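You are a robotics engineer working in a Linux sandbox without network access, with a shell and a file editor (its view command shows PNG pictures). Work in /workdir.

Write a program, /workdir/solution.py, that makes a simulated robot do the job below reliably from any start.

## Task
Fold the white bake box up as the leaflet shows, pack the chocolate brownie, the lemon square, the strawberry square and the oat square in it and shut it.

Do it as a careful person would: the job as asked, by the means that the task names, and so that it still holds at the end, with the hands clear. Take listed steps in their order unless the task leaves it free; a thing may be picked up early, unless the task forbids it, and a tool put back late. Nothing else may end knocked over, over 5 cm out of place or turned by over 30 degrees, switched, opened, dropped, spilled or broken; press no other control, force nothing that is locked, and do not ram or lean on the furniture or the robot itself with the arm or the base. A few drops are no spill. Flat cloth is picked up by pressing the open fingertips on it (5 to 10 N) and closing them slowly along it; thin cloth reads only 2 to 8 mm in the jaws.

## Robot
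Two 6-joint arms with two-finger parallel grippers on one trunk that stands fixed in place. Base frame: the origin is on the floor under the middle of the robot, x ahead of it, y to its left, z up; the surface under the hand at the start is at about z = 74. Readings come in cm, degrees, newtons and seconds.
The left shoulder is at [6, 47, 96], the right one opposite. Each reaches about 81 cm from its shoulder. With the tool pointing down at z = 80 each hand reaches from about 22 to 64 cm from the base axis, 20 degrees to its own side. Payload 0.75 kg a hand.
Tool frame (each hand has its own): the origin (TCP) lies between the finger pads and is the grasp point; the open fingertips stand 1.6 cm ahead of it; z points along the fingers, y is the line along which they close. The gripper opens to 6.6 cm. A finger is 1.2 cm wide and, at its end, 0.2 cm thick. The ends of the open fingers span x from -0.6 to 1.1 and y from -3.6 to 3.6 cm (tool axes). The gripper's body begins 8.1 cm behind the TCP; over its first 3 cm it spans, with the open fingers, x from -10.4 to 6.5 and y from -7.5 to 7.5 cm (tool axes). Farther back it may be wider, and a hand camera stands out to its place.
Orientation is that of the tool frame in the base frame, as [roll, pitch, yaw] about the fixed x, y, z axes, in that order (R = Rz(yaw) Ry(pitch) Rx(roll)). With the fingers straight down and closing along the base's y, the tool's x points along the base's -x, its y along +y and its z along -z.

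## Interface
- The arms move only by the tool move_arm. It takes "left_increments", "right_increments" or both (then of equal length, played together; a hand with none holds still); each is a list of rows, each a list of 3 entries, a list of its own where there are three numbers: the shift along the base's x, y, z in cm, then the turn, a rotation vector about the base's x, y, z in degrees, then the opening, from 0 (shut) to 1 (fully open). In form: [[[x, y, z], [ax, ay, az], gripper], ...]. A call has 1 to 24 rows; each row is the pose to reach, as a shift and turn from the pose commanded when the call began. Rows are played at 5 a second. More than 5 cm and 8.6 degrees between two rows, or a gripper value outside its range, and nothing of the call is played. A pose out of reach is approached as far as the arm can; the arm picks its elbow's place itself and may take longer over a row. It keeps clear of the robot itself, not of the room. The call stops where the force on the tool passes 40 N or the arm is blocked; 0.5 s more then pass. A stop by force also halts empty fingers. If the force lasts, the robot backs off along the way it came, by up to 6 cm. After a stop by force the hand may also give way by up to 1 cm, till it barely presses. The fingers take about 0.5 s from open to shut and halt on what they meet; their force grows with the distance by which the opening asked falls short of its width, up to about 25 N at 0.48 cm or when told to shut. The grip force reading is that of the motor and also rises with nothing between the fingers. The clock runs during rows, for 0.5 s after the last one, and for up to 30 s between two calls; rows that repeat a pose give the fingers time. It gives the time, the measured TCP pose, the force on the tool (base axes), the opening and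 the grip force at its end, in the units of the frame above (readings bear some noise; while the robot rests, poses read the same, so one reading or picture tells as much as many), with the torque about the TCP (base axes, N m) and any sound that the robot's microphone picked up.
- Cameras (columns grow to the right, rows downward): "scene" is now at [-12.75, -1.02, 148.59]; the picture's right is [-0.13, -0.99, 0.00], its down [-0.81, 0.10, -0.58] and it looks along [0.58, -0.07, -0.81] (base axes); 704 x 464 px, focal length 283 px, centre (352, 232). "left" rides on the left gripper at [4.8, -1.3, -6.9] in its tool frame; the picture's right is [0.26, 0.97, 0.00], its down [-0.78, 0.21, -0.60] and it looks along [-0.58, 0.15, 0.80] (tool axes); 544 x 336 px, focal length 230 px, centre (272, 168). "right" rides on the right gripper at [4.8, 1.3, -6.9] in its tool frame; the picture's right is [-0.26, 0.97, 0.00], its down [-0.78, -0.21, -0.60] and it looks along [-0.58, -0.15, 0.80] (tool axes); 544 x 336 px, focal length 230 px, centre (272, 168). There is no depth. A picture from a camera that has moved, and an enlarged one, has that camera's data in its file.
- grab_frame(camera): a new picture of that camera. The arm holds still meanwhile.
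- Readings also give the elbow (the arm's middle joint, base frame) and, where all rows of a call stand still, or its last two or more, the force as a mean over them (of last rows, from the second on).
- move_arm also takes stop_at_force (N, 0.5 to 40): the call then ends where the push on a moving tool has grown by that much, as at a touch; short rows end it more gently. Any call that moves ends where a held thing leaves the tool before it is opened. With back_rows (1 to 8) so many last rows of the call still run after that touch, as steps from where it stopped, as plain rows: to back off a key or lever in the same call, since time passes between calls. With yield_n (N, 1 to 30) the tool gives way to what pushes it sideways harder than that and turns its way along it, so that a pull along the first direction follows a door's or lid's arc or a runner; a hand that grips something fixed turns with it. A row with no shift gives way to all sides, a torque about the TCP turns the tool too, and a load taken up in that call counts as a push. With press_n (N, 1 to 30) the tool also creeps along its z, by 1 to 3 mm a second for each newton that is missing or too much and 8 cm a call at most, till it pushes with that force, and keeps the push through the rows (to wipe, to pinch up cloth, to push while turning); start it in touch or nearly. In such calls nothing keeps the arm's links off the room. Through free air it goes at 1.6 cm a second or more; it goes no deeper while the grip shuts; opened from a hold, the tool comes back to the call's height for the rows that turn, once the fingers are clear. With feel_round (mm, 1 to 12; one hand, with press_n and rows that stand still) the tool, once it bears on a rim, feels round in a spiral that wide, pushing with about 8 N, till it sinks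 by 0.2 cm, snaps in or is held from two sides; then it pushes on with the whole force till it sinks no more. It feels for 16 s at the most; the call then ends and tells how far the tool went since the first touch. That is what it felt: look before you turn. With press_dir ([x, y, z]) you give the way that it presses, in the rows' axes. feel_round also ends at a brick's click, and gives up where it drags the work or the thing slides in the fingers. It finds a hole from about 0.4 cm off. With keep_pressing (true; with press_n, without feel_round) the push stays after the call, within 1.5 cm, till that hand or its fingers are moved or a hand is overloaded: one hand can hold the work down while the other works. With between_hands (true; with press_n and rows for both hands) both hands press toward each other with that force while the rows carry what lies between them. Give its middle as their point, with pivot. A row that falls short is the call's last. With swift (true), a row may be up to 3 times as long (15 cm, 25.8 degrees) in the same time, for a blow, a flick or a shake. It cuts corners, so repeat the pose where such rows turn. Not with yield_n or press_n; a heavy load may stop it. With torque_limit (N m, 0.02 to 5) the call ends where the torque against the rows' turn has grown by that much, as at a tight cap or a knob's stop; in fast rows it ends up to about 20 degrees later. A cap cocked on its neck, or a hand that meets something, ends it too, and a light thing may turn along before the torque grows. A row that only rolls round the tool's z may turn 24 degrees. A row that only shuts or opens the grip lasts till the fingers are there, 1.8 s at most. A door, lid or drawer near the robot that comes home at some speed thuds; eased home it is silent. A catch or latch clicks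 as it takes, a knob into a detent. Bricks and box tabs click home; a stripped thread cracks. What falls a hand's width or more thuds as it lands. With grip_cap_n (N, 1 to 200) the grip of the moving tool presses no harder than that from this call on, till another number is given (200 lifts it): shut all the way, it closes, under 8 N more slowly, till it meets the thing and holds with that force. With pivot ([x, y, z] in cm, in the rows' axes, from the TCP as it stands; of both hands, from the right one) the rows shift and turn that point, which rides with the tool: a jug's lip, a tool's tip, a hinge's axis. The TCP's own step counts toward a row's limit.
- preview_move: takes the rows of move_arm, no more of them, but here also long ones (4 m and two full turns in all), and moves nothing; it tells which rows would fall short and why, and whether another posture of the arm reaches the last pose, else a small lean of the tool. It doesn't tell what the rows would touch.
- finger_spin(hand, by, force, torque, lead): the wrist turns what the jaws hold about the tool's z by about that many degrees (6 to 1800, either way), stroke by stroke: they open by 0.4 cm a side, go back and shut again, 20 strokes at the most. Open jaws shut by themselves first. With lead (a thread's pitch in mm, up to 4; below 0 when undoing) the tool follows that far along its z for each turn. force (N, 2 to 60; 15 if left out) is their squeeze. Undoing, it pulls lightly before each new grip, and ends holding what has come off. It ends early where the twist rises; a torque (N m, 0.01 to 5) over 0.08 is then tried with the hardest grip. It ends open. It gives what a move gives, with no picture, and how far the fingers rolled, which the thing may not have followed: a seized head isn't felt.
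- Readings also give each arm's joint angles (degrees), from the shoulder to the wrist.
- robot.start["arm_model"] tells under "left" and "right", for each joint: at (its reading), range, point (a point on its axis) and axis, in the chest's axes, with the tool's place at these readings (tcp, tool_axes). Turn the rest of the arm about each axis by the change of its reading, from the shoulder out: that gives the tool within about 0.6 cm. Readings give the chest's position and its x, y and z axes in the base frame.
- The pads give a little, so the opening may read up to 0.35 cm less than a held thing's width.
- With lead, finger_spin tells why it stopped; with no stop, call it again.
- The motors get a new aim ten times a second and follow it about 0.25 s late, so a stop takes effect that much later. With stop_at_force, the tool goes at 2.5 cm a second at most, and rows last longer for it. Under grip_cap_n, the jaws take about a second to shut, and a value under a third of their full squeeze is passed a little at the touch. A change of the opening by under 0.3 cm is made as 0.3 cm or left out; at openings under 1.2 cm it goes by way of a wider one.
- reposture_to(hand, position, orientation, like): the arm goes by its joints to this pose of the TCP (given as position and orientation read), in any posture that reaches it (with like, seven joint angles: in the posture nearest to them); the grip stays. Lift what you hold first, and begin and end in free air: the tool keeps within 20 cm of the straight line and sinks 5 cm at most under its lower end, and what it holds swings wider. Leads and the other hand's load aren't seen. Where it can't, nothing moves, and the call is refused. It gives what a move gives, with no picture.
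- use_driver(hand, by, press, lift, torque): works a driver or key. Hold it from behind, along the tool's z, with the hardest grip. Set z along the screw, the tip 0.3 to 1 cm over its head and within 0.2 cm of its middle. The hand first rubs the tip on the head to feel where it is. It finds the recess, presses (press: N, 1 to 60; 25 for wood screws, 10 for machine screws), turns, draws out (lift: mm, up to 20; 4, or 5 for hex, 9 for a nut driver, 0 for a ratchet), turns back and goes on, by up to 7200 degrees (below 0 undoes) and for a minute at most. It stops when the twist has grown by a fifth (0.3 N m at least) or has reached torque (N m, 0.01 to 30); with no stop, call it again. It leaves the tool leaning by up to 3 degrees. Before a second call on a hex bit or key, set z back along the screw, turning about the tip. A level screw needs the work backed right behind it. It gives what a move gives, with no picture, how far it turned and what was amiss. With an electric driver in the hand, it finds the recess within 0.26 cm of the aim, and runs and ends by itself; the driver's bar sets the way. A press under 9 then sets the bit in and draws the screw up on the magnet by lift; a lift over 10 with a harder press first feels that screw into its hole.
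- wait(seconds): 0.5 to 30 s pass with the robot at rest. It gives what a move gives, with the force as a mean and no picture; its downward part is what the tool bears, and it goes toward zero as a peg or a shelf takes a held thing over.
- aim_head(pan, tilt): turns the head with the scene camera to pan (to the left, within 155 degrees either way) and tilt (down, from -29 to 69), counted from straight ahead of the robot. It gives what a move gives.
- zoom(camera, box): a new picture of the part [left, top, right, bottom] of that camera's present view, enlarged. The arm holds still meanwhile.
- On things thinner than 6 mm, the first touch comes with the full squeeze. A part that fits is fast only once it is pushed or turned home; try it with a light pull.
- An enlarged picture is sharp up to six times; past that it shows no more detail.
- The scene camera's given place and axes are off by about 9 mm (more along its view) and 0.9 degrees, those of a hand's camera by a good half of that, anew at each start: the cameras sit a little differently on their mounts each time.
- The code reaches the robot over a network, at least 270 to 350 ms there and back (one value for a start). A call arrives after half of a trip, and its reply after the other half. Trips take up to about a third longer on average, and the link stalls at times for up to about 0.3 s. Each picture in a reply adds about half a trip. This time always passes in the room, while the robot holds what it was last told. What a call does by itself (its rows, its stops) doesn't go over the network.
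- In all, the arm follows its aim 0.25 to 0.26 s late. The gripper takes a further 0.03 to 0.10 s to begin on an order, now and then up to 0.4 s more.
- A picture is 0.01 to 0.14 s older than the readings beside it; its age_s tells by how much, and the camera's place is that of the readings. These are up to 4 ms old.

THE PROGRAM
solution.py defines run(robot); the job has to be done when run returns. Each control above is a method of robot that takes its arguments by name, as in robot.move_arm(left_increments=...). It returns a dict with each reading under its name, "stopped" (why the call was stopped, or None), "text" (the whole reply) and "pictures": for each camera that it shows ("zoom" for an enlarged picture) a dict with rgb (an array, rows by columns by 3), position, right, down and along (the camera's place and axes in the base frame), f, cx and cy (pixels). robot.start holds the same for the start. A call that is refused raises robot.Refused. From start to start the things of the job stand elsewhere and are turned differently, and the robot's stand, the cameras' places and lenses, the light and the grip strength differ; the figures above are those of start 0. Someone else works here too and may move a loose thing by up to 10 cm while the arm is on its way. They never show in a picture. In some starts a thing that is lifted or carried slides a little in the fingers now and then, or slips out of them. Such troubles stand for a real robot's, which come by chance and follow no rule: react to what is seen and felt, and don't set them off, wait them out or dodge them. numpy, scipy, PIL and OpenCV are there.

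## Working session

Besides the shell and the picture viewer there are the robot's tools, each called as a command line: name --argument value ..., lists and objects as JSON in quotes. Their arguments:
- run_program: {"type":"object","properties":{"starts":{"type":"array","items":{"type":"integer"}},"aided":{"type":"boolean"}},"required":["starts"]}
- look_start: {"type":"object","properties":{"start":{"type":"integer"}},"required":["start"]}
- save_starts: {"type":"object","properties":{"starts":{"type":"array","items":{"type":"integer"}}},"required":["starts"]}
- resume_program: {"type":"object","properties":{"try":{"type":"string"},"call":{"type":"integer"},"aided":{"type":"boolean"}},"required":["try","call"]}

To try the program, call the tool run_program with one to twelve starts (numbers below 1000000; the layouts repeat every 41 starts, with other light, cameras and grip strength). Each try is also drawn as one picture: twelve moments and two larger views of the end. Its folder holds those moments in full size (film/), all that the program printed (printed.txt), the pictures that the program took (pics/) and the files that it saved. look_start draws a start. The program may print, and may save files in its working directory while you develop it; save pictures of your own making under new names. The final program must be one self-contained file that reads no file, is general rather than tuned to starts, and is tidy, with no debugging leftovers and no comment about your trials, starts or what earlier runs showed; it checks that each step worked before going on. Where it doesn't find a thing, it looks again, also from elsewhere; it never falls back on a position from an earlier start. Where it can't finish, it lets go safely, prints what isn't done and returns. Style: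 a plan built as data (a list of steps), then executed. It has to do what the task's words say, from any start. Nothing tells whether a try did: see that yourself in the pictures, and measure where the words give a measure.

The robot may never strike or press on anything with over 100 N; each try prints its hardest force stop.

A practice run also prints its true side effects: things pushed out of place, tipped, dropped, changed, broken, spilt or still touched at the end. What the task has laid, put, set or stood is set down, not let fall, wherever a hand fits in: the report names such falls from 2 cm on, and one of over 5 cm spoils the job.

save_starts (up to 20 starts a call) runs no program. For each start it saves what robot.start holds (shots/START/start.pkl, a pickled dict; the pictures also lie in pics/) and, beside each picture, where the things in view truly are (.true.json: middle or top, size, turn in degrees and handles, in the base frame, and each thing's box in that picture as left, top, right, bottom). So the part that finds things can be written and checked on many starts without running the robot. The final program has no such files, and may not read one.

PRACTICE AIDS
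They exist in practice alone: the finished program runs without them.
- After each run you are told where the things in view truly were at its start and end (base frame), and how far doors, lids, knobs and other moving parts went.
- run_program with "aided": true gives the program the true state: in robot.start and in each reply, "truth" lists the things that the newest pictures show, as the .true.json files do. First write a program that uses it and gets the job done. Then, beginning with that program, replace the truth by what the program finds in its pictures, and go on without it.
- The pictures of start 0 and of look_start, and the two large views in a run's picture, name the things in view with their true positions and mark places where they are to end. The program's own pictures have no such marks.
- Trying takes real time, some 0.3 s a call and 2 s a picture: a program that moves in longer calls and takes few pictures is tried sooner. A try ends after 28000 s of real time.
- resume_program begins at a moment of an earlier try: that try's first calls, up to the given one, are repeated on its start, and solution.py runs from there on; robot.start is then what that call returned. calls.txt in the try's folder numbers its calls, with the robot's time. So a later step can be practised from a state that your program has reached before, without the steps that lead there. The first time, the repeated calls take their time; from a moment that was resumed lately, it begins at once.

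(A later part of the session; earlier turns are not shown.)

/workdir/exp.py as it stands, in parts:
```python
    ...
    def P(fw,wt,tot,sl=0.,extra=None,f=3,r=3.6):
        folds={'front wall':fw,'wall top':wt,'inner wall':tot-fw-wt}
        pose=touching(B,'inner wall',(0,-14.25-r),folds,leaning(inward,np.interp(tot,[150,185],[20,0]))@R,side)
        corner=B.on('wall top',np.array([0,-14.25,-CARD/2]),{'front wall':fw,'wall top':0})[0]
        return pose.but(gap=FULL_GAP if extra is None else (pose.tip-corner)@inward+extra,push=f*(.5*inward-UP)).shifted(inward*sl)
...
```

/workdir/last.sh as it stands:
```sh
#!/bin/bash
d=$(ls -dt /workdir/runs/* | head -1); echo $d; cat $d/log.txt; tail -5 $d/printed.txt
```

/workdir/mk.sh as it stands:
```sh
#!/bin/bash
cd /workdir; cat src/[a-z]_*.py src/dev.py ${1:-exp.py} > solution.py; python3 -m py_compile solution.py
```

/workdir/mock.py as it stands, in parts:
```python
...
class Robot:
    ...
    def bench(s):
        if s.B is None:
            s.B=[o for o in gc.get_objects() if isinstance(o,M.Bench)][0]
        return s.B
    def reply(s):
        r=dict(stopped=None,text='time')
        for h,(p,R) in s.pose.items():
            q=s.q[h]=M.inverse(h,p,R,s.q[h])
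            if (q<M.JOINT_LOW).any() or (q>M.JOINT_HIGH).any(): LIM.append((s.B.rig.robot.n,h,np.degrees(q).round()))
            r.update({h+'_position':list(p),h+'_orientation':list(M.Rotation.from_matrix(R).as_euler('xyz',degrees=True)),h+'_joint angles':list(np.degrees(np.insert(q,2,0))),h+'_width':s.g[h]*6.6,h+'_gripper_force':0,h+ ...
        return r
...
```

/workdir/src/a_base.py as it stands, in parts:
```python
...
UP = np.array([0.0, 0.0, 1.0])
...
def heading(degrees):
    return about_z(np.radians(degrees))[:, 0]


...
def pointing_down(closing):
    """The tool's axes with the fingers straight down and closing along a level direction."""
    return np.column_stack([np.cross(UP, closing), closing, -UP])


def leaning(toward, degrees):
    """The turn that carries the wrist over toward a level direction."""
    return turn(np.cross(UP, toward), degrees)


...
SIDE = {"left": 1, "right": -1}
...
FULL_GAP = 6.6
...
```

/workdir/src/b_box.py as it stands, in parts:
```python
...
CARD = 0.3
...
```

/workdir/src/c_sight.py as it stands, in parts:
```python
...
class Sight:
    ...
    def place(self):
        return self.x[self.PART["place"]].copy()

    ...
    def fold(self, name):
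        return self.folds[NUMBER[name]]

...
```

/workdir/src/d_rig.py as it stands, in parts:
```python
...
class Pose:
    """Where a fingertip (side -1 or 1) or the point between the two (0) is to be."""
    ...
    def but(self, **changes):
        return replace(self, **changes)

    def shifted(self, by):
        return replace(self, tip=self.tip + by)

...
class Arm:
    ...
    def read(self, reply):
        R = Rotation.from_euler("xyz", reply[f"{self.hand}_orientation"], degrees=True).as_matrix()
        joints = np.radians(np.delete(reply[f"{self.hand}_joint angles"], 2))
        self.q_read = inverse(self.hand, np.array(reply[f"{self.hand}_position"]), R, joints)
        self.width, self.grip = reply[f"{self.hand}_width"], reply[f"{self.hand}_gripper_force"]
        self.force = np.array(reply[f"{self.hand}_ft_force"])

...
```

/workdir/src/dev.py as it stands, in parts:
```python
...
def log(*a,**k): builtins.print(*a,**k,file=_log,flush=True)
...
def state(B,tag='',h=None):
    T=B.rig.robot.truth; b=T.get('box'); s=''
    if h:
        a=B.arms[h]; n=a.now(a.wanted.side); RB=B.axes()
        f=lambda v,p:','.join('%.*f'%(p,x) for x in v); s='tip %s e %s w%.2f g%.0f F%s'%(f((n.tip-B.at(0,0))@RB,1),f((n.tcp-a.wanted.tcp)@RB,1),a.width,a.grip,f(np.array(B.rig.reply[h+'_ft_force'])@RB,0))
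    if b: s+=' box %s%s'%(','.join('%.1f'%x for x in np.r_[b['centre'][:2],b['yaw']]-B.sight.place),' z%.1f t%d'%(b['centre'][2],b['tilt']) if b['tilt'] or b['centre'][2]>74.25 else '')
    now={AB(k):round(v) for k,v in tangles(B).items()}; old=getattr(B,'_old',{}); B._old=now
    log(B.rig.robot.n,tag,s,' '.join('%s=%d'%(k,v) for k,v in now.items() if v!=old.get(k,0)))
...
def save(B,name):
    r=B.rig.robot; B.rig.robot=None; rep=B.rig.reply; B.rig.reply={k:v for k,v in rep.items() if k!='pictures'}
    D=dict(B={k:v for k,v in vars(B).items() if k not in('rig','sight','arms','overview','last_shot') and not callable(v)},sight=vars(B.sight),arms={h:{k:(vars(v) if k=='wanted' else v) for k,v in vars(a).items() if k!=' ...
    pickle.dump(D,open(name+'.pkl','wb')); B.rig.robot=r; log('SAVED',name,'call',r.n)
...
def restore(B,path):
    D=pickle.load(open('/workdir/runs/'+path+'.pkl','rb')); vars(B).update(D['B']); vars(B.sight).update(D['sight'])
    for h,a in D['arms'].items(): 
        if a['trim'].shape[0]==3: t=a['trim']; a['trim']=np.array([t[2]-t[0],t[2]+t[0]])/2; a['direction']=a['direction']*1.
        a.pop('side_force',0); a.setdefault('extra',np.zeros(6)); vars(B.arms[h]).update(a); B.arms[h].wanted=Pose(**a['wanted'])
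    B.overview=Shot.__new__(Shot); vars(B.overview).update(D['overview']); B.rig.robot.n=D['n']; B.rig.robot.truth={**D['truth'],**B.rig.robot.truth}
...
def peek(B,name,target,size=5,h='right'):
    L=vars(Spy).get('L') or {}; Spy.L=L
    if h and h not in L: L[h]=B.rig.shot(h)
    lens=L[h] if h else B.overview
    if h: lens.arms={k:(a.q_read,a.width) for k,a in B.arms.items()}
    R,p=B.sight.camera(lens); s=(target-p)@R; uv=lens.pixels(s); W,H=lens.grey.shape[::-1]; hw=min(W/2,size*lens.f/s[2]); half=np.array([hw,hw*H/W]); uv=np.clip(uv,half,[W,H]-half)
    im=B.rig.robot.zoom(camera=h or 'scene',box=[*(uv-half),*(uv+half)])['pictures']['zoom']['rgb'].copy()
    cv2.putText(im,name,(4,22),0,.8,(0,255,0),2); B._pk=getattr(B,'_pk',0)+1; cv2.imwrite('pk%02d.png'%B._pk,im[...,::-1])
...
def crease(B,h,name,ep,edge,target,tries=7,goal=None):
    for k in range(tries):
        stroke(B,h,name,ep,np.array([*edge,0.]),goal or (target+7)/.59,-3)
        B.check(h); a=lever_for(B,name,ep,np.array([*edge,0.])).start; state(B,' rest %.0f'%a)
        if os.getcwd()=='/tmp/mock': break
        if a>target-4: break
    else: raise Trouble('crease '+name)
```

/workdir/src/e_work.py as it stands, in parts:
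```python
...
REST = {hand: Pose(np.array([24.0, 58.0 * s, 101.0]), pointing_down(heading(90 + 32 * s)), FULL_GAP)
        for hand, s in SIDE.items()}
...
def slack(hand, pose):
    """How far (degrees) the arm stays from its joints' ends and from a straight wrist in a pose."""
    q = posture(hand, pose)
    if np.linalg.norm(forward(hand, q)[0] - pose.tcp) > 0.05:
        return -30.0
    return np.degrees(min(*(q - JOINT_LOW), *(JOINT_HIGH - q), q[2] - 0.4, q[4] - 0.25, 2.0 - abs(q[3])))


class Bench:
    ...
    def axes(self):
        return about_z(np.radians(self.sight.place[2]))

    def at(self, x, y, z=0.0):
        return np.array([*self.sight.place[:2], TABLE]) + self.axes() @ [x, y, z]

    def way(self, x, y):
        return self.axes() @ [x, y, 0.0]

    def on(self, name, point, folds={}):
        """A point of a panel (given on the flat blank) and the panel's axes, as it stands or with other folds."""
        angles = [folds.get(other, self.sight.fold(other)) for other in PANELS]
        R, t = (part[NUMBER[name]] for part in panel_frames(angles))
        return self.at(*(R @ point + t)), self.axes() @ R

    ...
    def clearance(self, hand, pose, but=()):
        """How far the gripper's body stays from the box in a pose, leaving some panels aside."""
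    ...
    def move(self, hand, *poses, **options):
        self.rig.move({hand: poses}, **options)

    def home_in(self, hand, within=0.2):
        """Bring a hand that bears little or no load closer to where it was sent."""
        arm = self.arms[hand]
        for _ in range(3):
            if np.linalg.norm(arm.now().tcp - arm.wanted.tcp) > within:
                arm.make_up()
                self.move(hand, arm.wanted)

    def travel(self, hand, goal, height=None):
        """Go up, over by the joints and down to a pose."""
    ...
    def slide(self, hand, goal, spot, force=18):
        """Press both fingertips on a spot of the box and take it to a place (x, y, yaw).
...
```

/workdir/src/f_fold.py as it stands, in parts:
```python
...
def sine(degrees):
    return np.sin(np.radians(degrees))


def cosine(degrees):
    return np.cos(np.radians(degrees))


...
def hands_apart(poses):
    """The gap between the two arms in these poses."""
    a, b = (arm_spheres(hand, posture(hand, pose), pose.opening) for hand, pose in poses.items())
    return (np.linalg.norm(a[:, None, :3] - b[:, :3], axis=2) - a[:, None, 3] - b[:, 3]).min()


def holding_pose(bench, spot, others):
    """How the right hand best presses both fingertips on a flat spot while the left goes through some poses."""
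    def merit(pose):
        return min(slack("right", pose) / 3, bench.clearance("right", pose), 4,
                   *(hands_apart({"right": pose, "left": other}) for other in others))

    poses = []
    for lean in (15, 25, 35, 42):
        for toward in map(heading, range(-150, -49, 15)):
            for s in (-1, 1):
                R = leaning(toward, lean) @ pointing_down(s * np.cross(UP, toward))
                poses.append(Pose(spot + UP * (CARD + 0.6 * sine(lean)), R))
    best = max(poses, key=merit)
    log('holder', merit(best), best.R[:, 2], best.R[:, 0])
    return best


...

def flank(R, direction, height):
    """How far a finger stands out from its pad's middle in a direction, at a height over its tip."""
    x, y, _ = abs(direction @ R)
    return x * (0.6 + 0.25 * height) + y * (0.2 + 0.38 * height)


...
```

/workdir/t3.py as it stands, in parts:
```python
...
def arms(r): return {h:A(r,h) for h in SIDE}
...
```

View /tmp/m.png

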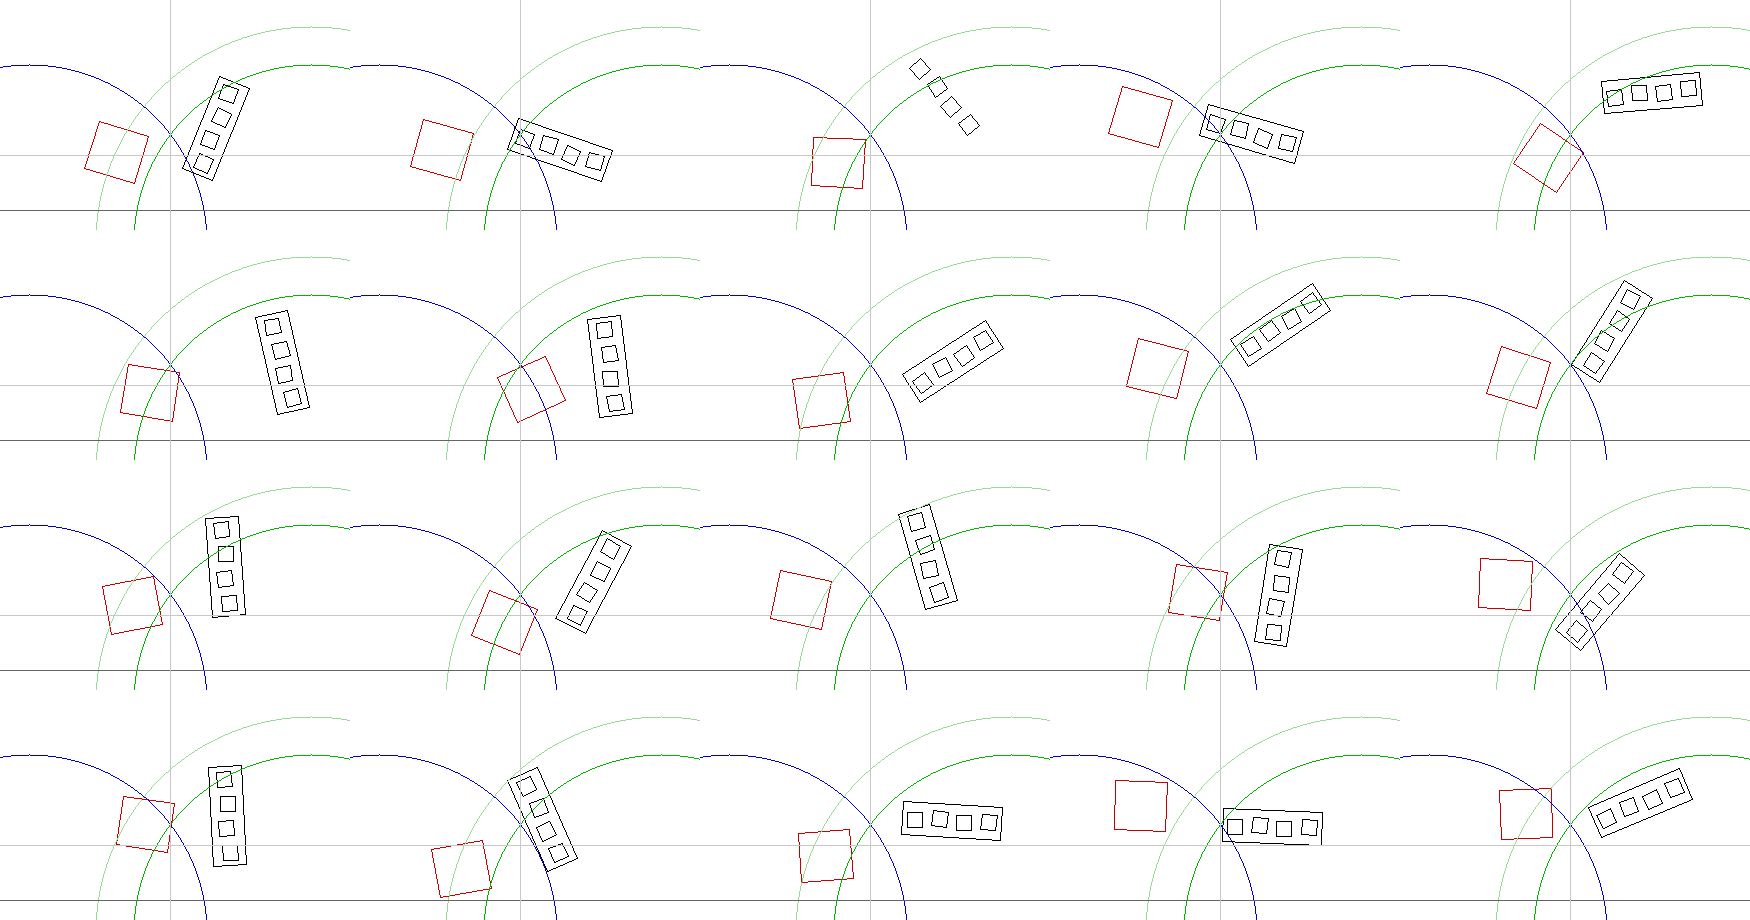

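```bash
cd /workdir && cp exp.py old/exp_roll2.py && python3 - <<'E'
import re
s=open('src/f_fold.py').read()
a=s.index('def holding_pose'); b=s.index('def flank')
s=s[:a]+'''def other(hand):
    return "left" if hand == "right" else "right"


def holding_pose(bench, hand, spot, others):
    """How a hand best presses both fingertips on a flat spot while the other goes through some poses."""
    def merit(pose):
        return min(slack(hand, pose) / 3, bench.clearance(hand, pose), 4,
                   *(hands_apart({hand: pose, other(hand): working}) for working in others))

    poses = []
    for lean in (15, 25, 35, 42):
        for toward in map(heading, SIDE[hand] * np.arange(60, 151, 15)):
            for s in (-1, 1):
                R = leaning(toward, lean) @ pointing_down(s * np.cross(UP, toward))
                poses.append(Pose(spot + UP * (CARD + 0.6 * sine(lean)), R))
    best = max(poses, key=merit)
    log('holder', merit(best), best.R[:, 2], best.R[:, 0])
    return best


def hold_down(bench, hand, pose, force=22):
    bench.travel(hand, pose.shifted(UP * 4))
    bench.move(hand, pose.shifted(UP * 0.3), pose.but(push=-force * UP), step=1.2, hold=2)


def let_go(bench, hand):
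    pose = bench.arms[hand].wanted.but(push=np.zeros(3))
    bench.move(hand, pose.shifted(UP * 0.6), pose.shifted(UP * 6), step=2)
    bench.travel(hand, REST[hand])


'''+s[b:]
open('src/f_fold.py','w').write(s)
E
cat > roll.py <<'E'
def rolling(B,lean,outer,inner=None,gap=FULL_GAP,x=-1.0,tilt=12):
    """outer=(y,z) of the outer tip from the front crease."""
    R=leaning(B.way(-1,0),tilt)@leaning(B.way(0,-1),lean)@pointing_down(B.way(0,1))
    return Pose(B.at(x,-8.65+outer[0],outer[1]),R,gap,-1)
def roll_poses(B):
    fw=B.sight.fold('front wall'); out={}
    def face(a,r,off=0): return (-r*cosine(a)-(CARD/2+off)*sine(a),CARD/2+r*sine(a)-(CARD/2+off)*cosine(a))
    out['before']=[rolling(B,30,face(fw-3,4.0,1.2))]
    out['raise']=[rolling(B,30,face(a,4.0,.2*cosine(a))) for a in np.linspace(fw,91,6)]
    for tot,wt,lean in ((178,6,30),(195,7,28),(212,9,24),(228,12,20),(242,18,15),(254,28,8),(263,50,2)):
        p,ax=B.on('inner wall',np.array([0,-14.25-3.7,-CARD/2]),{'front wall':91,'wall top':wt,'inner wall':tot-91-wt})
        _,y,z=(p-B.at(0,-8.65))@B.axes(); w=(y+.05)/cosine(lean)
        out[tot]=[rolling(B,lean,(-.05,z-w*sine(lean)),gap=w)]
    return out
def roll(B):
    h='right'; arm=B.arms[h]; P=roll_poses(B)
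    log('slack',[round(slack(h,p[-1])) for p in P.values()])
    hold=holding_pose(B,'left',B.at(0,1),[p[-1] for p in P.values()])
    hold_down(B,'left',hold,18); state(B,'held','left')
    B.travel(h,P['before'][0].shifted(UP*6+B.way(0,-2))); B.check(h); P=roll_poses(B)
    B.move(h,P['before'][0].shifted(B.way(0,-.5)),hold=2); B.home_in(h,.25); state(B,'before',h)
    for k,p in P.items():
        B.move(h,*p,step=.6,jaw=.4,spin=3,hold=2,grip_cap_n=15); state(B,str(k),h)
        if k in('raise',212,242,263): peek(B,str(k),B.at(0,-8,3),9,None)
    save(B,'r263')
    last=p[-1].but(gap=0,width=.9)
    B.move(h,last,hold=5,grip_cap_n=200); state(B,'squeezed',h); peek(B,'sq',B.at(0,-8,3),9,None)
    B.move(h,last.shifted(-UP*.6).but(push=-15*UP),hold=3); state(B,'pressed',h); peek(B,'pr',B.at(0,-8,3),9,None)
    B.move(h,last.but(gap=2.6,width=None).shifted(B.way(0,-.8)),hold=2); state(B,'open',h); peek(B,'op',B.at(0,-8,3),9,None)
    save(B,'rolled')
E
cat > main.py <<'E'
def main(B):
    restore(B,'060_start4/front')
    for k in range(2):
        B.slide('left',np.array([35,14.5,0.]),(0,11.1),24); B.check(None); state(B,'place %s'%B.sight.place)
        if abs(B.sight.place[2])<4 and np.linalg.norm(B.sight.place[:2]-[35,14.5])<1.5: break
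    save(B,'near')
    roll(B)
E
cat roll.py main.py > exp.py; ./mk.sh; python3 mock.py 4 2>&1 | tail -1; cut -c1-150 /tmp/mock/log.txt | tail -25
```

```text
mock ok; limit rows 0 [] []
371 slid tip -3.1,-5.2,0.3 e -0.0,0.0,0.0 w6.60 g0 F0,0,0 box -4.1,-23.7,-34.7 fw=0 wt=0 ls=0 rfe=0 iw=0 rs=0 lbe=0 rbe=0
372 place [35.  14.5  0. ]  box -1.0,-7.4,-34.0 
SAVED near call 372
slack [6, 13, 11, 13, 18, 21, 19, 15, 9]
holder 1.9261870789466178 [-0.   -0.42 -0.91] [-0.   -0.91  0.42]
374 held tip -0.0,1.0,0.6 e -0.0,0.0,-0.0 w6.60 g0 F0,0,0 box -1.0,-7.4,-34.0 
377 before tip -1.0,-13.0,1.9 e -0.0,-0.0,-0.0 w6.60 g0 F0,0,0 box -1.0,-7.4,-34.0 
378 before tip -1.0,-12.5,1.9 e -0.0,-0.0,-0.0 w6.60 g0 F0,0,0 box -1.0,-7.4,-34.0 
379 raise tip -1.0,-8.7,4.2 e 0.0,-0.0,-0.0 w6.60 g0 F0,0,0 box -1.0,-7.4,-34.0 
381 178 tip -1.0,-8.7,3.8 e -0.0,-0.0,-0.0 w4.52 g0 F0,0,0 box -1.0,-7.4,-34.0 
382 195 tip -1.0,-8.7,2.9 e 0.0,0.0,0.0 w4.36 g0 F0,0,0 box -1.0,-7.4,-34.0 
383 212 tip -1.0,-8.7,2.4 e 0.0,-0.0,0.0 w3.80 g0 F0,0,0 box -1.0,-7.4,-34.0 
385 228 tip -1.0,-8.7,2.0 e 0.0,-0.0,0.0 w3.07 g0 F0,0,0 box -1.0,-7.4,-34.0 
386 242 tip -1.0,-8.7,1.9 e -0.0,0.0,0.0 w2.31 g0 F0,0,0 box -1.0,-7.4,-34.0 
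388 254 tip -1.0,-8.7,1.9 e 0.0,0.0,0.0 w1.66 g0 F0,0,0 box -1.0,-7.4,-34.0 
389 263 tip -1.0,-8.7,1.8 e 0.0,-0.0,-0.0 w1.28 g0 F0,0,0 box -1.0,-7.4,-34.0 
SAVED r263 call 390
391 squeezed tip -1.0,-8.7,1.8 e 0.0,-0.0,0.0 w0.90 g0 F0,0,0 box -1.0,-7.4,-34.0 
393 pressed tip -1.0,-8.7,1.2 e 0.0,0.0,0.0 w0.90 g0 F0,0,0 box -1.0,-7.4,-34.0 
395 open tip -1.0,-9.5,1.8 e 0.0,0.0,0.0 w2.60 g0 F0,0,0 box -1.0,-7.4,-34.0 
SAVED rolled call 396
```

```bash
cd /workdir && sed -i "s/B.move(h,P\['before'\]\[0\].shifted(B.way(0,-.5)),hold=2)/B.move(h,P['before'][0],hold=2)/" roll.py && cat roll.py main.py > exp.py && ./mk.sh
```

```text
(no output)
```

resume_program --try "060_start4" --call 367 --aided true

```text
start 4: the program ran to its end; ended at 906 s after 36 calls; force stops 0; side effects: bake box is still touched; bake box inner is still touched; picture: runs/063_start4/film.png
truly, at the start (base frame, cm): white bake box middle [34.0, 7.1, 74.1], turned -34.0 degrees; chocolate brownie middle [54.0, -15.1, 76.2], turned -172.0 degrees; white bake box inside top [34.1, 7.2, 74.3], turned -34.0 degrees; lemon square middle [55.6, -23.2, 76.2], turned -179.0 degrees; strawberry square middle [55.6, -31.4, 76.2], turned -173.0 degrees; oat square middle [57.1, -39.5, 76.2], turned -177.0 degrees; slate board middle [55.6, -27.3, 74.6], turned -175.0 degrees; white bake box front wall middle [27.7, -2.1, 74.1], turned to -0.0 degrees (shut 90.0, open 0.0); white bake box wall top middle [26.1, -4.4, 74.1], turned to -0.0 degrees (shut 90.0, open 0.0); white bake box left side middle [25.3, 13.1, 74.1], turned to 0.0 degrees (shut 90.0, open 0.0); white bake box right front ear middle [36.4, -8.2, 74.1], turned to -0.0 degrees (shut 90.0, open 0.0);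 white bake box inner wall middle [24.6, -6.7, 74.1], turned to 0.0 degrees (shut 90.0, open 0.0); white bake box right side middle [42.8, 1.1, 74.1], turned to 0.0 degrees (shut 90.0, open 0.0); white bake box back wall middle [40.3, 16.2, 74.1], turned to -0.0 degrees (shut 90.0, open 0.0); white bake box left back ear middle [31.6, 22.2, 74.1], turned to 0.0 degrees (shut 90.0, open 0.0); white bake box right back ear middle [49.0, 10.2, 74.1], turned to 0.0 degrees (shut 90.0, open 0.0)
truly, at the end (base frame, cm): white bake box middle [35.6, 14.9, 74.1], turned 0.0 degrees; chocolate brownie middle [54.0, -15.1, 76.2], turned -172.0 degrees; white bake box inside top [35.6, 15.1, 74.3], turned 0.0 degrees; lemon square middle [55.6, -23.2, 76.2], turned -179.0 degrees; strawberry square middle [55.6, -31.4, 76.2], turned -173.0 degrees; oat square middle [57.1, -39.5, 76.2], turned -177.0 degrees; white bake box inner wall middle [35.6, 7.5, 77.3], turned to 121.3 degrees (shut 90.0, open 0.0); white bake box front wall middle [35.6, 6.3, 76.6], turned to 89.9 degrees (shut 90.0, open 0.0); white bake box wall top middle [35.6, 6.5, 79.3], turned to 40.6 degrees (shut 90.0, open 0.0); white bake box right front ear middle [40.9, 6.6, 76.7], turned to 89.6 degrees (shut 90.0, open 0.0); white bake box left back ear middle [30.1, 23.1, 76.7], turned to 92.6 degrees (shut 90.0, open 0.0); white bake box left side middle [27.4, 14.9, 76.6], turned to 87.7 degrees (shut 90.0, open 0.0); white bake box right side middle [43.9, 14.9, 76.6], turned to 87.6 degrees (shut 90.0, open 0.0); white bake box back wall middle [35.6, 26.1, 74.1], turned to 0.0 degrees (shut 90.0, open 0.0); white bake box lid middle [35.6, 36.7, 74.1], turned to -0.0 degrees (shut 90.0, open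 0.0); white bake box left lid wing middle [26.0, 37.0, 74.2], turned to 0.1 degrees (shut 90.0, open 0.0)
truly, parts that move: white bake box front wall turns from 90 (shut) to 0 (open) degrees: -0 at the start, -0 to 90.9 on the way, 89.9 at the end; white bake box wall top turns from 90 (shut) to 0 (open) degrees: -0 at the start, -0 to 57.9 on the way, 40.6 at the end; white bake box left side turns from 90 (shut) to 0 (open) degrees: 0 at the start, 0 to 87.7 on the way, 87.7 at the end; white bake box right front ear turns from 90 (shut) to 0 (open) degrees: -0 at the start, -0 to 93.6 on the way, 89.6 at the end; white bake box inner wall turns from 90 (shut) to 0 (open) degrees: 0 at the start, 0 to 125.6 on the way, 121.3 at the end; white bake box right side turns from 90 (shut) to 0 (open) degrees: 0 at the start, 0 to 87.6 on the way, 87.6 at the end; white bake box back wall turns from 90 (shut) to 0 (open) degrees: -0 at the start, -0 to -0 on the way, 0 at the end; white bake box left back ear turns from 90 (shut) to 0 (open) degrees: 0 at the start, 0 to 113.1 on the way, 92.6 at the end
```

```bash
cd /workdir && ./last.sh | cut -c1-170 | grep -v "look failed" | head -50
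```

```text
/workdir/runs/063_start4
371 slid tip -3.4,-5.1,0.3 e -0.2,0.1,-0.0 w6.56 g0 F-4,1,14 box -2.0,-14.1,-1.7 ls=82 rs=83 lbe=113 rbe=101 lfe=83
373 place [35.57 16.39 -0.72]  box 0.5,0.2,-0.3 lbe=93 rbe=91
376 slid tip -0.9,9.3,0.3 e -0.2,0.1,-0.0 w6.56 g0 F-3,-0,14 box -0.1,-1.6,0.7 
378 place [35.02 14.61 -0.29]  box 0.5,0.2,0.3 rfe=83
SAVED near call 378
slack [6, 13, 11, 13, 18, 21, 19, 14, 9]
holder 1.9318377866022995 [-0.   -0.42 -0.91] [-0.   -0.91  0.42]
380 held tip -0.1,1.2,0.5 e -0.1,0.1,-0.1 w6.56 g0 F-2,1,10 box 0.5,0.2,0.3 fw=44
384 before tip -1.0,-12.6,1.7 e 0.0,-0.0,-0.0 w6.60 g0 F-2,-4,1 box 0.5,0.1,0.1 
385 before tip -1.0,-12.5,1.7 e 0.0,-0.0,-0.0 w6.60 g0 F-2,-2,1 box 0.5,0.1,0.1 
386 raise tip -1.0,-8.9,4.0 e 0.0,-0.2,-0.1 w6.60 g0 F-3,-9,0 box 0.5,0.1,0.1 fw=90 rfe=90 rs=82 lfe=90
388 178 tip -0.7,-8.8,3.8 e 0.3,-0.1,-0.0 w4.52 g1 F2,3,-1 box 0.6,0.2,0.1 ls=81
389 195 tip -0.6,-8.8,3.2 e 0.4,-0.1,0.3 w4.28 g2 F-3,-8,3 box 0.6,0.2,0.1 fw=91 wt=6 rfe=92 iw=97 lfe=92
390 212 tip -0.6,-8.8,3.2 e 0.4,-0.0,0.8 w3.92 g4 F-5,-13,9 box 0.6,0.2,0.1 ls=82 rfe=94 iw=104 lfe=93
392 228 tip -0.5,-8.7,3.0 e 0.5,0.1,0.9 w3.20 g6 F-4,-11,8 box 0.6,0.2,0.1 fw=90 wt=9 ls=83 rfe=90 iw=116 rs=83 lfe=90
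393 242 tip -0.5,-8.7,3.0 e 0.4,0.2,1.1 w2.76 g14 F-3,-11,9 box 0.6,0.2,0.1 wt=16 ls=84 iw=118 rs=84
395 254 tip -0.5,-8.7,3.0 e 0.4,0.3,1.1 w2.32 g12 F-2,-7,7 box 0.6,0.2,0.1 wt=22 ls=85 iw=121 rs=85
396 263 tip -0.5,-8.7,3.0 e 0.4,0.3,1.2 w1.84 g13 F-2,-8,8 box 0.6,0.2,0.1 wt=28 ls=86 iw=126 rs=86
SAVED r263 call 397
398 squeezed tip -0.5,-8.6,3.0 e 0.5,0.2,1.2 w1.16 g20 F1,1,2 box 0.6,0.2,0.1 wt=45 ls=87 iw=124 rs=87
400 pressed tip -0.5,-8.6,2.9 e 0.5,0.0,1.7 w0.80 g33 F-4,-6,23 box 0.6,0.2,0.1 fw=91 wt=57 ls=88 iw=122 rs=88
402 open tip -0.9,-9.5,1.9 e 0.1,0.1,0.1 w2.64 g0 F2,6,-2 box 0.6,0.2,0.1 fw=90 wt=41 iw=121
SAVED rolled call 403
```

```bash
cd /workdir
cat > roll.py <<'E'
def rolling(B,lean,outer,inner=None,gap=FULL_GAP,x=-1.5,tilt=12):
    """outer=(y,z) of the outer tip from the front crease."""
    R=leaning(B.way(-1,0),tilt)@leaning(B.way(0,-1),lean)@pointing_down(B.way(0,1))
    return Pose(B.at(x,-8.65+outer[0],outer[1]),R,gap,-1)
def roll_poses(B):
    fw=B.sight.fold('front wall'); out={}
    def face(a,r,off=0): return (-r*cosine(a)-(CARD/2+off)*sine(a),CARD/2+r*sine(a)-(CARD/2+off)*cosine(a))
    out['before']=[rolling(B,30,face(fw-3,4.0,1.2))]
    out['raise']=[rolling(B,30,face(a,4.0,.2*cosine(a))) for a in np.linspace(fw,89,6)]
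    for tot,wt,lean,r in ((178,6,30,3.7),(195,7,28,3.7),(212,9,22,3.9),(226,12,12,4.3)):
        p,ax=B.on('inner wall',np.array([0,-14.25-r,-CARD/2]),{'front wall':89,'wall top':wt,'inner wall':tot-89-wt})
        _,y,z=(p-B.at(0,-8.65))@B.axes(); w=(y+.35)/cosine(lean)
        out[tot]=[rolling(B,lean,(-.35,z-w*sine(lean)),gap=w)]
    out['down']=[rolling(B,0,(-.35,1.0),gap=w-.2)]
    return out
def presser(B,spot):
    right=B.arms['right'].wanted; poses=[]
    for lean in (20,30,40):
        for t in range(30,121,15):
            for r in range(0,360,45):
                poses.append(Pose(spot,leaning(heading(t),lean)@pointing_down(heading(r)),0.))
    merit=lambda p:min(slack('left',p)/3,hands_apart({'left':p,'right':right}),hands_apart({'left':p.shifted(-p.R[:,2]*5),'right':right}))
    best=max(poses,key=merit); log('presser',merit(best),best.R[:,2],best.R[:,0]); return best
def roll(B):
    h='right'; arm=B.arms[h]; P=roll_poses(B)
    hold=holding_pose(B,'left',B.at(0,1),[p[-1] for p in P.values()])
    hold_down(B,'left',hold,18)
    B.travel(h,P['before'][0].shifted(UP*6+B.way(0,-2))); B.check(h); P=roll_poses(B)
    B.move(h,P['before'][0],hold=2); B.home_in(h,.25)
    for k,p in P.items():
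        B.move(h,*p,step=.6,jaw=.4,spin=3,hold=2,grip_cap_n=15); state(B,str(k),h)
    save(B,'down')
    last=p[-1]
    for g in (2.4,1.6):
        B.move(h,last.but(gap=g),jaw=.3,hold=2,grip_cap_n=15); state(B,'gap',h)
    last=last.but(gap=0,width=1.0).shifted(B.way(0,.15))
    B.move(h,last,hold=5,grip_cap_n=12); state(B,'squeezed 12',h); peek(B,'sq',B.at(0,-8,3),9,None)
    B.move(h,last,hold=5,grip_cap_n=200); state(B,'squeezed',h)
    B.move(h,last.but(gap=1.3,width=None),hold=3,grip_cap_n=200); state(B,'eased',h)
    pose=B.arms['left'].wanted.but(push=np.zeros(3)); B.move('left',pose.shifted(UP*.6),pose.shifted(UP*9+B.way(0,4)))
    save(B,'eased')
    pr=presser(B,B.at(6,-8.2,5.6)); L='left'
    B.travel(L,pr.shifted(-pr.R[:,2]*12)); B.move(L,pr.shifted(-pr.R[:,2]*2+UP*.7),pr.shifted(UP*.7),hold=2); B.home_in(L); state(B,'over',L); peek(B,'over',B.at(0,-8,3),9,None)
    for f in (5,10,15,20,27):
        B.move(L,pr.shifted(-UP*.3).but(push=-f*UP),hold=3); state(B,'press %d'%f,L)
    peek(B,'pr',B.at(0,-8,3),9,None)
    B.move(L,pr.shifted(UP*1),pr.shifted(-pr.R[:,2]*8),hold=2); state(B,'off',L)
    B.move(h,last.but(gap=5,width=None).shifted(B.way(0,-1.5)),hold=2); state(B,'open',h); peek(B,'op',B.at(0,-8,3),9,None)
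    save(B,'rolled')
E
cat > main.py <<'E'
def main(B):
    restore(B,'063_start4/near')
    roll(B)
E
cat roll.py main.py > exp.py; ./mk.sh; python3 mock.py 4 2>&1 | tail -1; cut -c1-150 /tmp/mock/log.txt | grep -i "presser\|File\|down"
```

```text
mock ok; limit rows 0 [] []
390 down tip -1.5,-9.0,1.0 e -0.0,0.0,-0.0 w3.37 g0 F0,0,0 box -1.0,-7.5,-33.7 
SAVED down call 390
presser 0.9952860104236079 [-0.45 -0.45 -0.77] [ 0.88 -0.12 -0.45]
```

resume_program --try "063_start4" --call 378 --aided true

```text
start 4: the program ran to its end; ended at 907 s after 20 calls; force stops 0; side effects: bake box is still touched; bake box front is still touched; bake box inner is still touched; picture: runs/064_start4/film.png
truly, at the start (base frame, cm): white bake box middle [34.0, 7.1, 74.1], turned -34.0 degrees; chocolate brownie middle [54.0, -15.1, 76.2], turned -172.0 degrees; white bake box inside top [34.1, 7.2, 74.3], turned -34.0 degrees; lemon square middle [55.6, -23.2, 76.2], turned -179.0 degrees; strawberry square middle [55.6, -31.4, 76.2], turned -173.0 degrees; oat square middle [57.1, -39.5, 76.2], turned -177.0 degrees; slate board middle [55.6, -27.3, 74.6], turned -175.0 degrees; white bake box front wall middle [27.7, -2.1, 74.1], turned to -0.0 degrees (shut 90.0, open 0.0); white bake box wall top middle [26.1, -4.4, 74.1], turned to -0.0 degrees (shut 90.0, open 0.0); white bake box left side middle [25.3, 13.1, 74.1], turned to 0.0 degrees (shut 90.0, open 0.0); white bake box right front ear middle [36.4, -8.2, 74.1], turned to -0.0 degrees (shut 90.0, open 0.0); white bake box inner wall middle [24.6, -6.7, 74.1], turned to 0.0 degrees (shut 90.0, open 0.0); white bake box right side middle [42.8, 1.1, 74.1], turned to 0.0 degrees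 (shut 90.0, open 0.0); white bake box back wall middle [40.3, 16.2, 74.1], turned to -0.0 degrees (shut 90.0, open 0.0); white bake box left back ear middle [31.6, 22.2, 74.1], turned to 0.0 degrees (shut 90.0, open 0.0); white bake box right back ear middle [49.0, 10.2, 74.1], turned to 0.0 degrees (shut 90.0, open 0.0)
truly, at the end (base frame, cm): white bake box middle [35.6, 14.9, 74.2], turned 0.0 degrees; chocolate brownie middle [54.0, -15.1, 76.2], turned -172.0 degrees; white bake box inside top [35.6, 15.1, 74.3], turned 0.0 degrees; lemon square middle [55.6, -23.2, 76.2], turned -179.0 degrees; strawberry square middle [55.6, -31.4, 76.2], turned -173.0 degrees; oat square middle [57.1, -39.5, 76.2], turned -177.0 degrees; white bake box inner wall middle [35.6, 7.1, 77.1], turned to 122.1 degrees (shut 90.0, open 0.0); white bake box front wall middle [35.6, 6.3, 76.6], turned to 90.5 degrees (shut 90.0, open 0.0); white bake box wall top middle [35.6, 6.6, 79.3], turned to 52.0 degrees (shut 90.0, open 0.0); white bake box right front ear middle [41.0, 6.6, 76.7], turned to 89.9 degrees (shut 90.0, open 0.0); white bake box left back ear middle [30.1, 23.1, 76.7], turned to 92.6 degrees (shut 90.0, open 0.0); white bake box left side middle [27.4, 14.9, 76.6], turned to 87.7 degrees (shut 90.0, open 0.0); white bake box right side middle [43.9, 14.9, 76.6], turned to 87.7 degrees (shut 90.0, open 0.0); white bake box back wall middle [35.6, 26.0, 74.1], turned to 0.0 degrees (shut 90.0, open 0.0); white bake box lid middle [35.6, 36.6, 74.1], turned to 0.0 degrees (shut 90.0, open 0.0); white bake box left lid wing middle [26.0, 37.0, 74.2], turned to 0.1 degrees (shut 90.0, open 0.0)
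truly, parts that move: white bake box front wall turns from 90 (shut) to 0 (open) degrees: -0 at the start, -0 to 90.6 on the way, 90.5 at the end; white bake box wall top turns from 90 (shut) to 0 (open) degrees: -0 at the start, -0 to 52.6 on the way, 52 at the end; white bake box left side turns from 90 (shut) to 0 (open) degrees: 0 at the start, 0 to 87.7 on the way, 87.7 at the end; white bake box right front ear turns from 90 (shut) to 0 (open) degrees: -0 at the start, -0 to 90.8 on the way, 89.9 at the end; white bake box inner wall turns from 90 (shut) to 0 (open) degrees: 0 at the start, 0 to 125.8 on the way, 122.1 at the end; white bake box right side turns from 90 (shut) to 0 (open) degrees: 0 at the start, 0 to 87.7 on the way, 87.7 at the end; white bake box back wall turns from 90 (shut) to 0 (open) degrees: -0 at the start, -0 to -0 on the way, 0 at the end; white bake box left back ear turns from 90 (shut) to 0 (open) degrees: 0 at the start, 0 to 113.1 on the way, 92.6 at the end
```

```bash
cd /workdir && ./last.sh | cut -c1-170 | grep -v "look failed" | head -50
```

```text
/workdir/runs/064_start4
holder 1.3875310086361 [-0.   -0.42 -0.91] [-0.   -0.91  0.42]
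385 before tip -1.4,-12.5,1.8 e 0.0,0.1,0.0 w6.60 g0 F-2,-3,2 box 0.4,-0.0,0.1 fw=44
386 raise tip -1.4,-9.1,4.0 e 0.1,-0.2,-0.1 w6.60 g0 F-3,-8,-0 box 0.4,-0.0,0.1 fw=88 rfe=89 rs=82 lfe=89
387 178 tip -1.3,-9.1,3.6 e 0.2,-0.0,-0.0 w4.68 g0 F3,3,-3 box 0.5,0.1,0.1 ls=81 iw=88
388 195 tip -1.2,-8.9,3.1 e 0.3,0.0,0.2 w4.40 g0 F-4,-7,3 box 0.5,0.1,0.1 fw=90 wt=6 rfe=90 iw=98 lfe=90
389 212 tip -1.1,-8.8,2.8 e 0.4,0.1,0.6 w3.92 g2 F-4,-10,5 box 0.5,0.1,0.1 fw=91 wt=7 ls=82 rfe=91 iw=109 lfe=91
390 226 tip -1.1,-8.8,2.9 e 0.3,0.2,1.0 w3.68 g4 F-3,-8,7 box 0.5,0.1,0.1 wt=12 ls=83 iw=111 rs=83
391 down tip -1.1,-8.7,2.9 e 0.4,0.3,1.9 w3.52 g10 F-5,-12,14 box 0.5,0.1,0.1 wt=18 ls=84 iw=116 rs=84
SAVED down call 391
392 gap tip -1.1,-8.8,2.7 e 0.4,0.4,1.8 w2.84 g12 F1,3,9 box 0.5,0.1,0.1 fw=90 wt=22 ls=85 rfe=90 iw=120 rs=85 lfe=90
393 gap tip -1.1,-8.8,2.7 e 0.4,0.4,1.7 w2.04 g13 F-2,-4,1 box 0.5,0.1,0.1 wt=28 ls=86 iw=126 rs=86
394 squeezed 12 tip -1.1,-8.8,2.6 e 0.4,0.4,1.6 w1.72 g10 F-1,-5,-1 box 0.5,0.1,0.1 wt=35 ls=87 iw=125 rs=87
396 squeezed tip -1.0,-8.7,2.5 e 0.5,0.1,1.5 w0.96 g20 F-4,-9,5 box 0.5,0.1,0.1 fw=91 wt=53 iw=123
397 eased tip -1.0,-8.8,2.0 e 0.5,0.1,1.0 w1.28 g14 F-5,-16,8 box 0.5,0.1,0.1 fw=90 wt=49 ls=88 rs=88
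  !! 398 stopped in row 2 (right hand): the held thing left the tool; the commanded pose is now the measured one
Traceback (most recent call last): | File "solution.py", line 1183, in run | File "solution.py", line 1270, in main | File "solution.py", line 1258, in roll | File "solut
398 crash  box 0.5,0.2,0.1 wt=52 iw=122
```

```bash
cd /workdir && cat > main.py <<'E'
def again(B,h,*p,**k):
    for i in range(3):
        try: return B.move(h,*p,**k)
        except Trouble as e:
            if 'held thing' not in str(e): raise
def main(B):
    restore(B,'064_start4/down'); h='right'; L='left'; last=B.arms[h].wanted
    last=last.but(gap=0,width=1.0).shifted(B.way(0,.15)+UP*1.0)
    B.move(h,last.but(gap=2.2,width=None),jaw=.3,hold=2,grip_cap_n=15)
    B.move(h,last,hold=5,grip_cap_n=200); state(B,'squeezed',h)
    pose=B.arms['left'].wanted.but(push=np.zeros(3)); again(B,'left',pose.shifted(UP*.6),pose.shifted(UP*9+B.way(0,4))); state(B,'free',h)
    pr=presser(B,B.at(6,-8.3,5.5))
    B.travel(L,pr.shifted(-pr.R[:,2]*12)); B.check(None); pr=presser(B,B.at(6,-8.3,5.5)); save(B,'ready')
    again(B,L,pr.shifted(-pr.R[:,2]*2+UP*.7),pr.shifted(UP*.8),hold=2); B.home_in(L); state(B,'over',L); peek(B,'over',B.at(2,-8,4),9,None)
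    for f in (5,10,15,20,27,34):
        again(B,L,pr.shifted(-UP*.2).but(push=-f*UP),hold=3); state(B,'press %d'%f,L)
    peek(B,'pr',B.at(2,-8,4),9,None); save(B,'pressed')
    again(B,h,last.but(gap=1.6,width=None).shifted(B.way(0,-.3)),hold=3); state(B,'eased',h)
    again(B,L,pr.shifted(UP*1),pr.shifted(-pr.R[:,2]*8),hold=2); state(B,'off',L)
    again(B,h,last.but(gap=6.5,width=None).shifted(B.way(0,-2)),hold=2); state(B,'open',h); peek(B,'op',B.at(0,-8,3),9,None)
    save(B,'rolled')
E
cat roll.py main.py > exp.py; ./mk.sh; python3 mock.py 4 2>&1 | tail -1; cut -c1-150 /tmp/mock/log.txt | grep -i "presser\|File\|down"
```

```text
mock ok; limit rows 0 [] []
presser 1.1864829846442762 [-0.32 -0.56 -0.77] [ 0.1  -0.82  0.56]
presser 1.1864829846442762 [-0.32 -0.56 -0.77] [ 0.1  -0.82  0.56]
```

resume_program --try "064_start4" --call 391 --aided true

```text
start 4: the program ran to its end; ended at 929 s after 20 calls; force stops 0; side effects: bake box roll is still touched; picture: runs/065_start4/film.png
truly, at the start (base frame, cm): white bake box middle [34.0, 7.1, 74.1], turned -34.0 degrees; chocolate brownie middle [54.0, -15.1, 76.2], turned -172.0 degrees; white bake box inside top [34.1, 7.2, 74.3], turned -34.0 degrees; lemon square middle [55.6, -23.2, 76.2], turned -179.0 degrees; strawberry square middle [55.6, -31.4, 76.2], turned -173.0 degrees; oat square middle [57.1, -39.5, 76.2], turned -177.0 degrees; slate board middle [55.6, -27.3, 74.6], turned -175.0 degrees; white bake box front wall middle [27.7, -2.1, 74.1], turned to -0.0 degrees (shut 90.0, open 0.0); white bake box wall top middle [26.1, -4.4, 74.1], turned to -0.0 degrees (shut 90.0, open 0.0); white bake box left side middle [25.3, 13.1, 74.1], turned to 0.0 degrees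 (shut 90.0, open 0.0); white bake box right front ear middle [36.4, -8.2, 74.1], turned to -0.0 degrees (shut 90.0, open 0.0); white bake box inner wall middle [24.6, -6.7, 74.1], turned to 0.0 degrees (shut 90.0, open 0.0); white bake box right side middle [42.8, 1.1, 74.1], turned to 0.0 degrees (shut 90.0, open 0.0); white bake box back wall middle [40.3, 16.2, 74.1], turned to -0.0 degrees (shut 90.0, open 0.0); white bake box left back ear middle [31.6, 22.2, 74.1], turned to 0.0 degrees (shut 90.0, open 0.0); white bake box right back ear middle [49.0, 10.2, 74.1], turned to 0.0 degrees (shut 90.0, open 0.0)
truly, at the end (base frame, cm): white bake box middle [35.5, 15.2, 74.2], turned 0.0 degrees; chocolate brownie middle [54.0, -15.1, 76.2], turned -172.0 degrees; white bake box inside top [35.5, 15.4, 74.3], turned 0.0 degrees; lemon square middle [55.6, -23.2, 76.2], turned -179.0 degrees; strawberry square middle [55.6, -31.4, 76.2], turned -173.0 degrees; oat square middle [57.1, -39.5, 76.2], turned -177.0 degrees; white bake box inner wall middle [35.4, 6.4, 79.2], turned to 84.3 degrees (shut 90.0, open 0.0); white bake box front wall middle [35.4, 5.3, 76.2], turned to 57.6 degrees (shut 90.0, open 0.0); white bake box wall top middle [35.4, 4.0, 78.6], turned to 33.2 degrees (shut 90.0, open 0.0); white bake box left side middle [27.2, 15.3, 76.6], turned to 87.3 degrees (shut 90.0, open 0.0); white bake box right side middle [43.7, 15.2, 76.6], turned to 87.3 degrees (shut 90.0, open 0.0); white bake box right back ear middle [41.0, 23.5, 76.7], turned to 91.1 degrees (shut 90.0, open 0.0); white bake box left back ear middle [30.0, 23.5, 76.7], turned to 92.5 degrees (shut 90.0, open 0.0); white bake box back wall middle [35.5, 26.4, 74.1], turned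 to -0.0 degrees (shut 90.0, open 0.0); white bake box right lid wing middle [45.1, 37.3, 74.2], turned to 0.3 degrees (shut 90.0, open 0.0); white bake box lid middle [35.5, 37.0, 74.1], turned to 0.0 degrees (shut 90.0, open 0.0)
truly, parts that move: white bake box front wall turns from 90 (shut) to 0 (open) degrees: -0 at the start, -0 to 90.6 on the way, 57.6 at the end; white bake box wall top turns from 90 (shut) to 0 (open) degrees: -0 at the start, -0 to 70.7 on the way, 33.2 at the end; white bake box left side turns from 90 (shut) to 0 (open) degrees: 0 at the start, 0 to 88.4 on the way, 87.3 at the end; white bake box right front ear turns from 90 (shut) to 0 (open) degrees: -0 at the start, -0 to -0 on the way, -0 at the end; white bake box inner wall turns from 90 (shut) to 0 (open) degrees: 0 at the start, 0 to 124.2 on the way, 84.3 at the end; white bake box right side turns from 90 (shut) to 0 (open) degrees: 0 at the start, 0 to 88.4 on the way, 87.3 at the end; white bake box back wall turns from 90 (shut) to 0 (open) degrees: -0 at the start, -1.3 to -0 on the way, -0 at the end; white bake box left back ear turns from 90 (shut) to 0 (open) degrees: 0 at the start, 0 to 92.7 on the way, 92.5 at the end
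```

```bash
cd /workdir && ./last.sh | cut -c1-170 | grep -v "look failed" | head -50
```

```text
/workdir/runs/065_start4
393 squeezed tip -1.1,-8.8,2.7 e 0.4,-0.0,0.7 w0.88 g32 F4,6,3 box 0.5,0.1,0.1 ls=87 iw=124 rs=87 lfe=90
394 free tip -1.1,-8.8,2.7 e 0.4,-0.0,0.7 w0.80 g33 F3,6,-1 box 0.4,0.2,0.1 z74.3 t1 ls=88 iw=121 rs=88 bw=-1
presser 1.1864829846442762 [-0.32 -0.56 -0.77] [ 0.1  -0.82  0.56]
presser 1.3200049116728012 [-0.32 -0.56 -0.77] [ 0.1  -0.82  0.56]
SAVED ready call 396
399 over tip 5.9,-8.3,6.3 e -0.1,0.1,0.0 w0.00 g26 F5,-3,-3 box 0.4,0.0,0.3 z74.3 t1 wt=58
401 press 5 tip 5.8,-8.1,5.4 e -0.2,0.2,0.1 w0.00 g26 F-4,3,6 box 0.4,0.0,0.3 z74.3 t1 fw=90 wt=59
402 press 10 tip 5.9,-8.1,5.4 e -0.1,0.1,0.1 w0.00 g26 F-0,1,11 box 0.4,0.0,0.3 z74.3 t1 
403 press 15 tip 5.9,-8.2,5.4 e -0.1,0.1,0.1 w0.00 g26 F-1,1,13 box 0.4,0.0,0.3 z74.3 t1 iw=120
404 press 20 tip 5.9,-8.2,5.4 e -0.1,0.1,0.1 w0.00 g26 F0,1,18 box 0.4,-0.1,0.3 z74.3 t1 
405 press 27 tip 5.9,-8.2,5.4 e -0.1,0.1,0.1 w0.00 g26 F-1,1,24 box 0.4,-0.1,0.3 z74.3 t1 
406 press 34 tip 5.9,-8.2,5.4 e -0.1,0.1,0.1 w0.00 g26 F-3,1,30 box 0.4,-0.1,0.3 z74.3 t1 
SAVED pressed call 407
408 eased tip -1.2,-9.4,2.7 e 0.3,-0.0,0.7 w1.60 g0 F-1,-4,-2 box 0.4,-0.1,0.3 wt=71 iw=103 bw=0
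409 off tip 8.5,-3.8,11.7 e -0.0,-0.0,0.1 w0.00 g26 F0,-1,-2 box 0.4,-0.3,0.3 fw=89 wt=54 iw=111
410 open tip -1.4,-11.1,2.1 e 0.1,-0.0,0.1 w6.48 g1 F-4,-9,1 box 0.4,0.3,0.3 fw=58 wt=33 ls=87 iw=84 rs=87 lbe=92
SAVED rolled call 411
```

```bash
cd /workdir
python3 - <<'E'
s=open('main.py').read()
s=s[:s.index('def main')]+'''def main(B):
    restore(B,'065_start4/ready'); h='right'; L='left'; last=B.arms[h].wanted
    pr=presser(B,B.at(6,-8.2,5.5))
    again(B,L,pr.shifted(-pr.R[:,2]*2+UP*.7),pr.shifted(UP*.8),hold=2); B.home_in(L)
    again(B,L,pr.shifted(-UP*.2).but(push=-8*UP),hold=3); state(B,'press',L)
    again(B,h,last.shifted(UP*.5),hold=5,grip_cap_n=5); state(B,'cap5',h)
    for f in (12,17,22,27,31,35,38):
        again(B,L,pr.shifted(-UP*.3).but(push=-f*UP),hold=3); state(B,'press %d w%.2f g%.0f'%(f,B.arms[h].width,B.arms[h].grip),L)
        if 'click' in B.rig.reply['text']: break
    peek(B,'pr',B.at(2,-8,4),9,None); save(B,'pressed')
    again(B,h,last.but(gap=1.6,width=None).shifted(B.way(0,-.3)),hold=3); state(B,'eased',h)
    again(B,L,pr.shifted(UP*1),pr.shifted(-pr.R[:,2]*8),hold=2); state(B,'off',L)
    again(B,h,last.but(gap=6.5,width=None).shifted(B.way(0,-2)),hold=2); state(B,'open',h); peek(B,'op',B.at(0,-8,3),9,None)
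    save(B,'rolled')
'''
open('main.py','w').write(s)
E
cat roll.py main.py > exp.py; ./mk.sh; python3 mock.py 4 2>&1 | tail -1
```

```text
mock ok; limit rows 0 [] []
```

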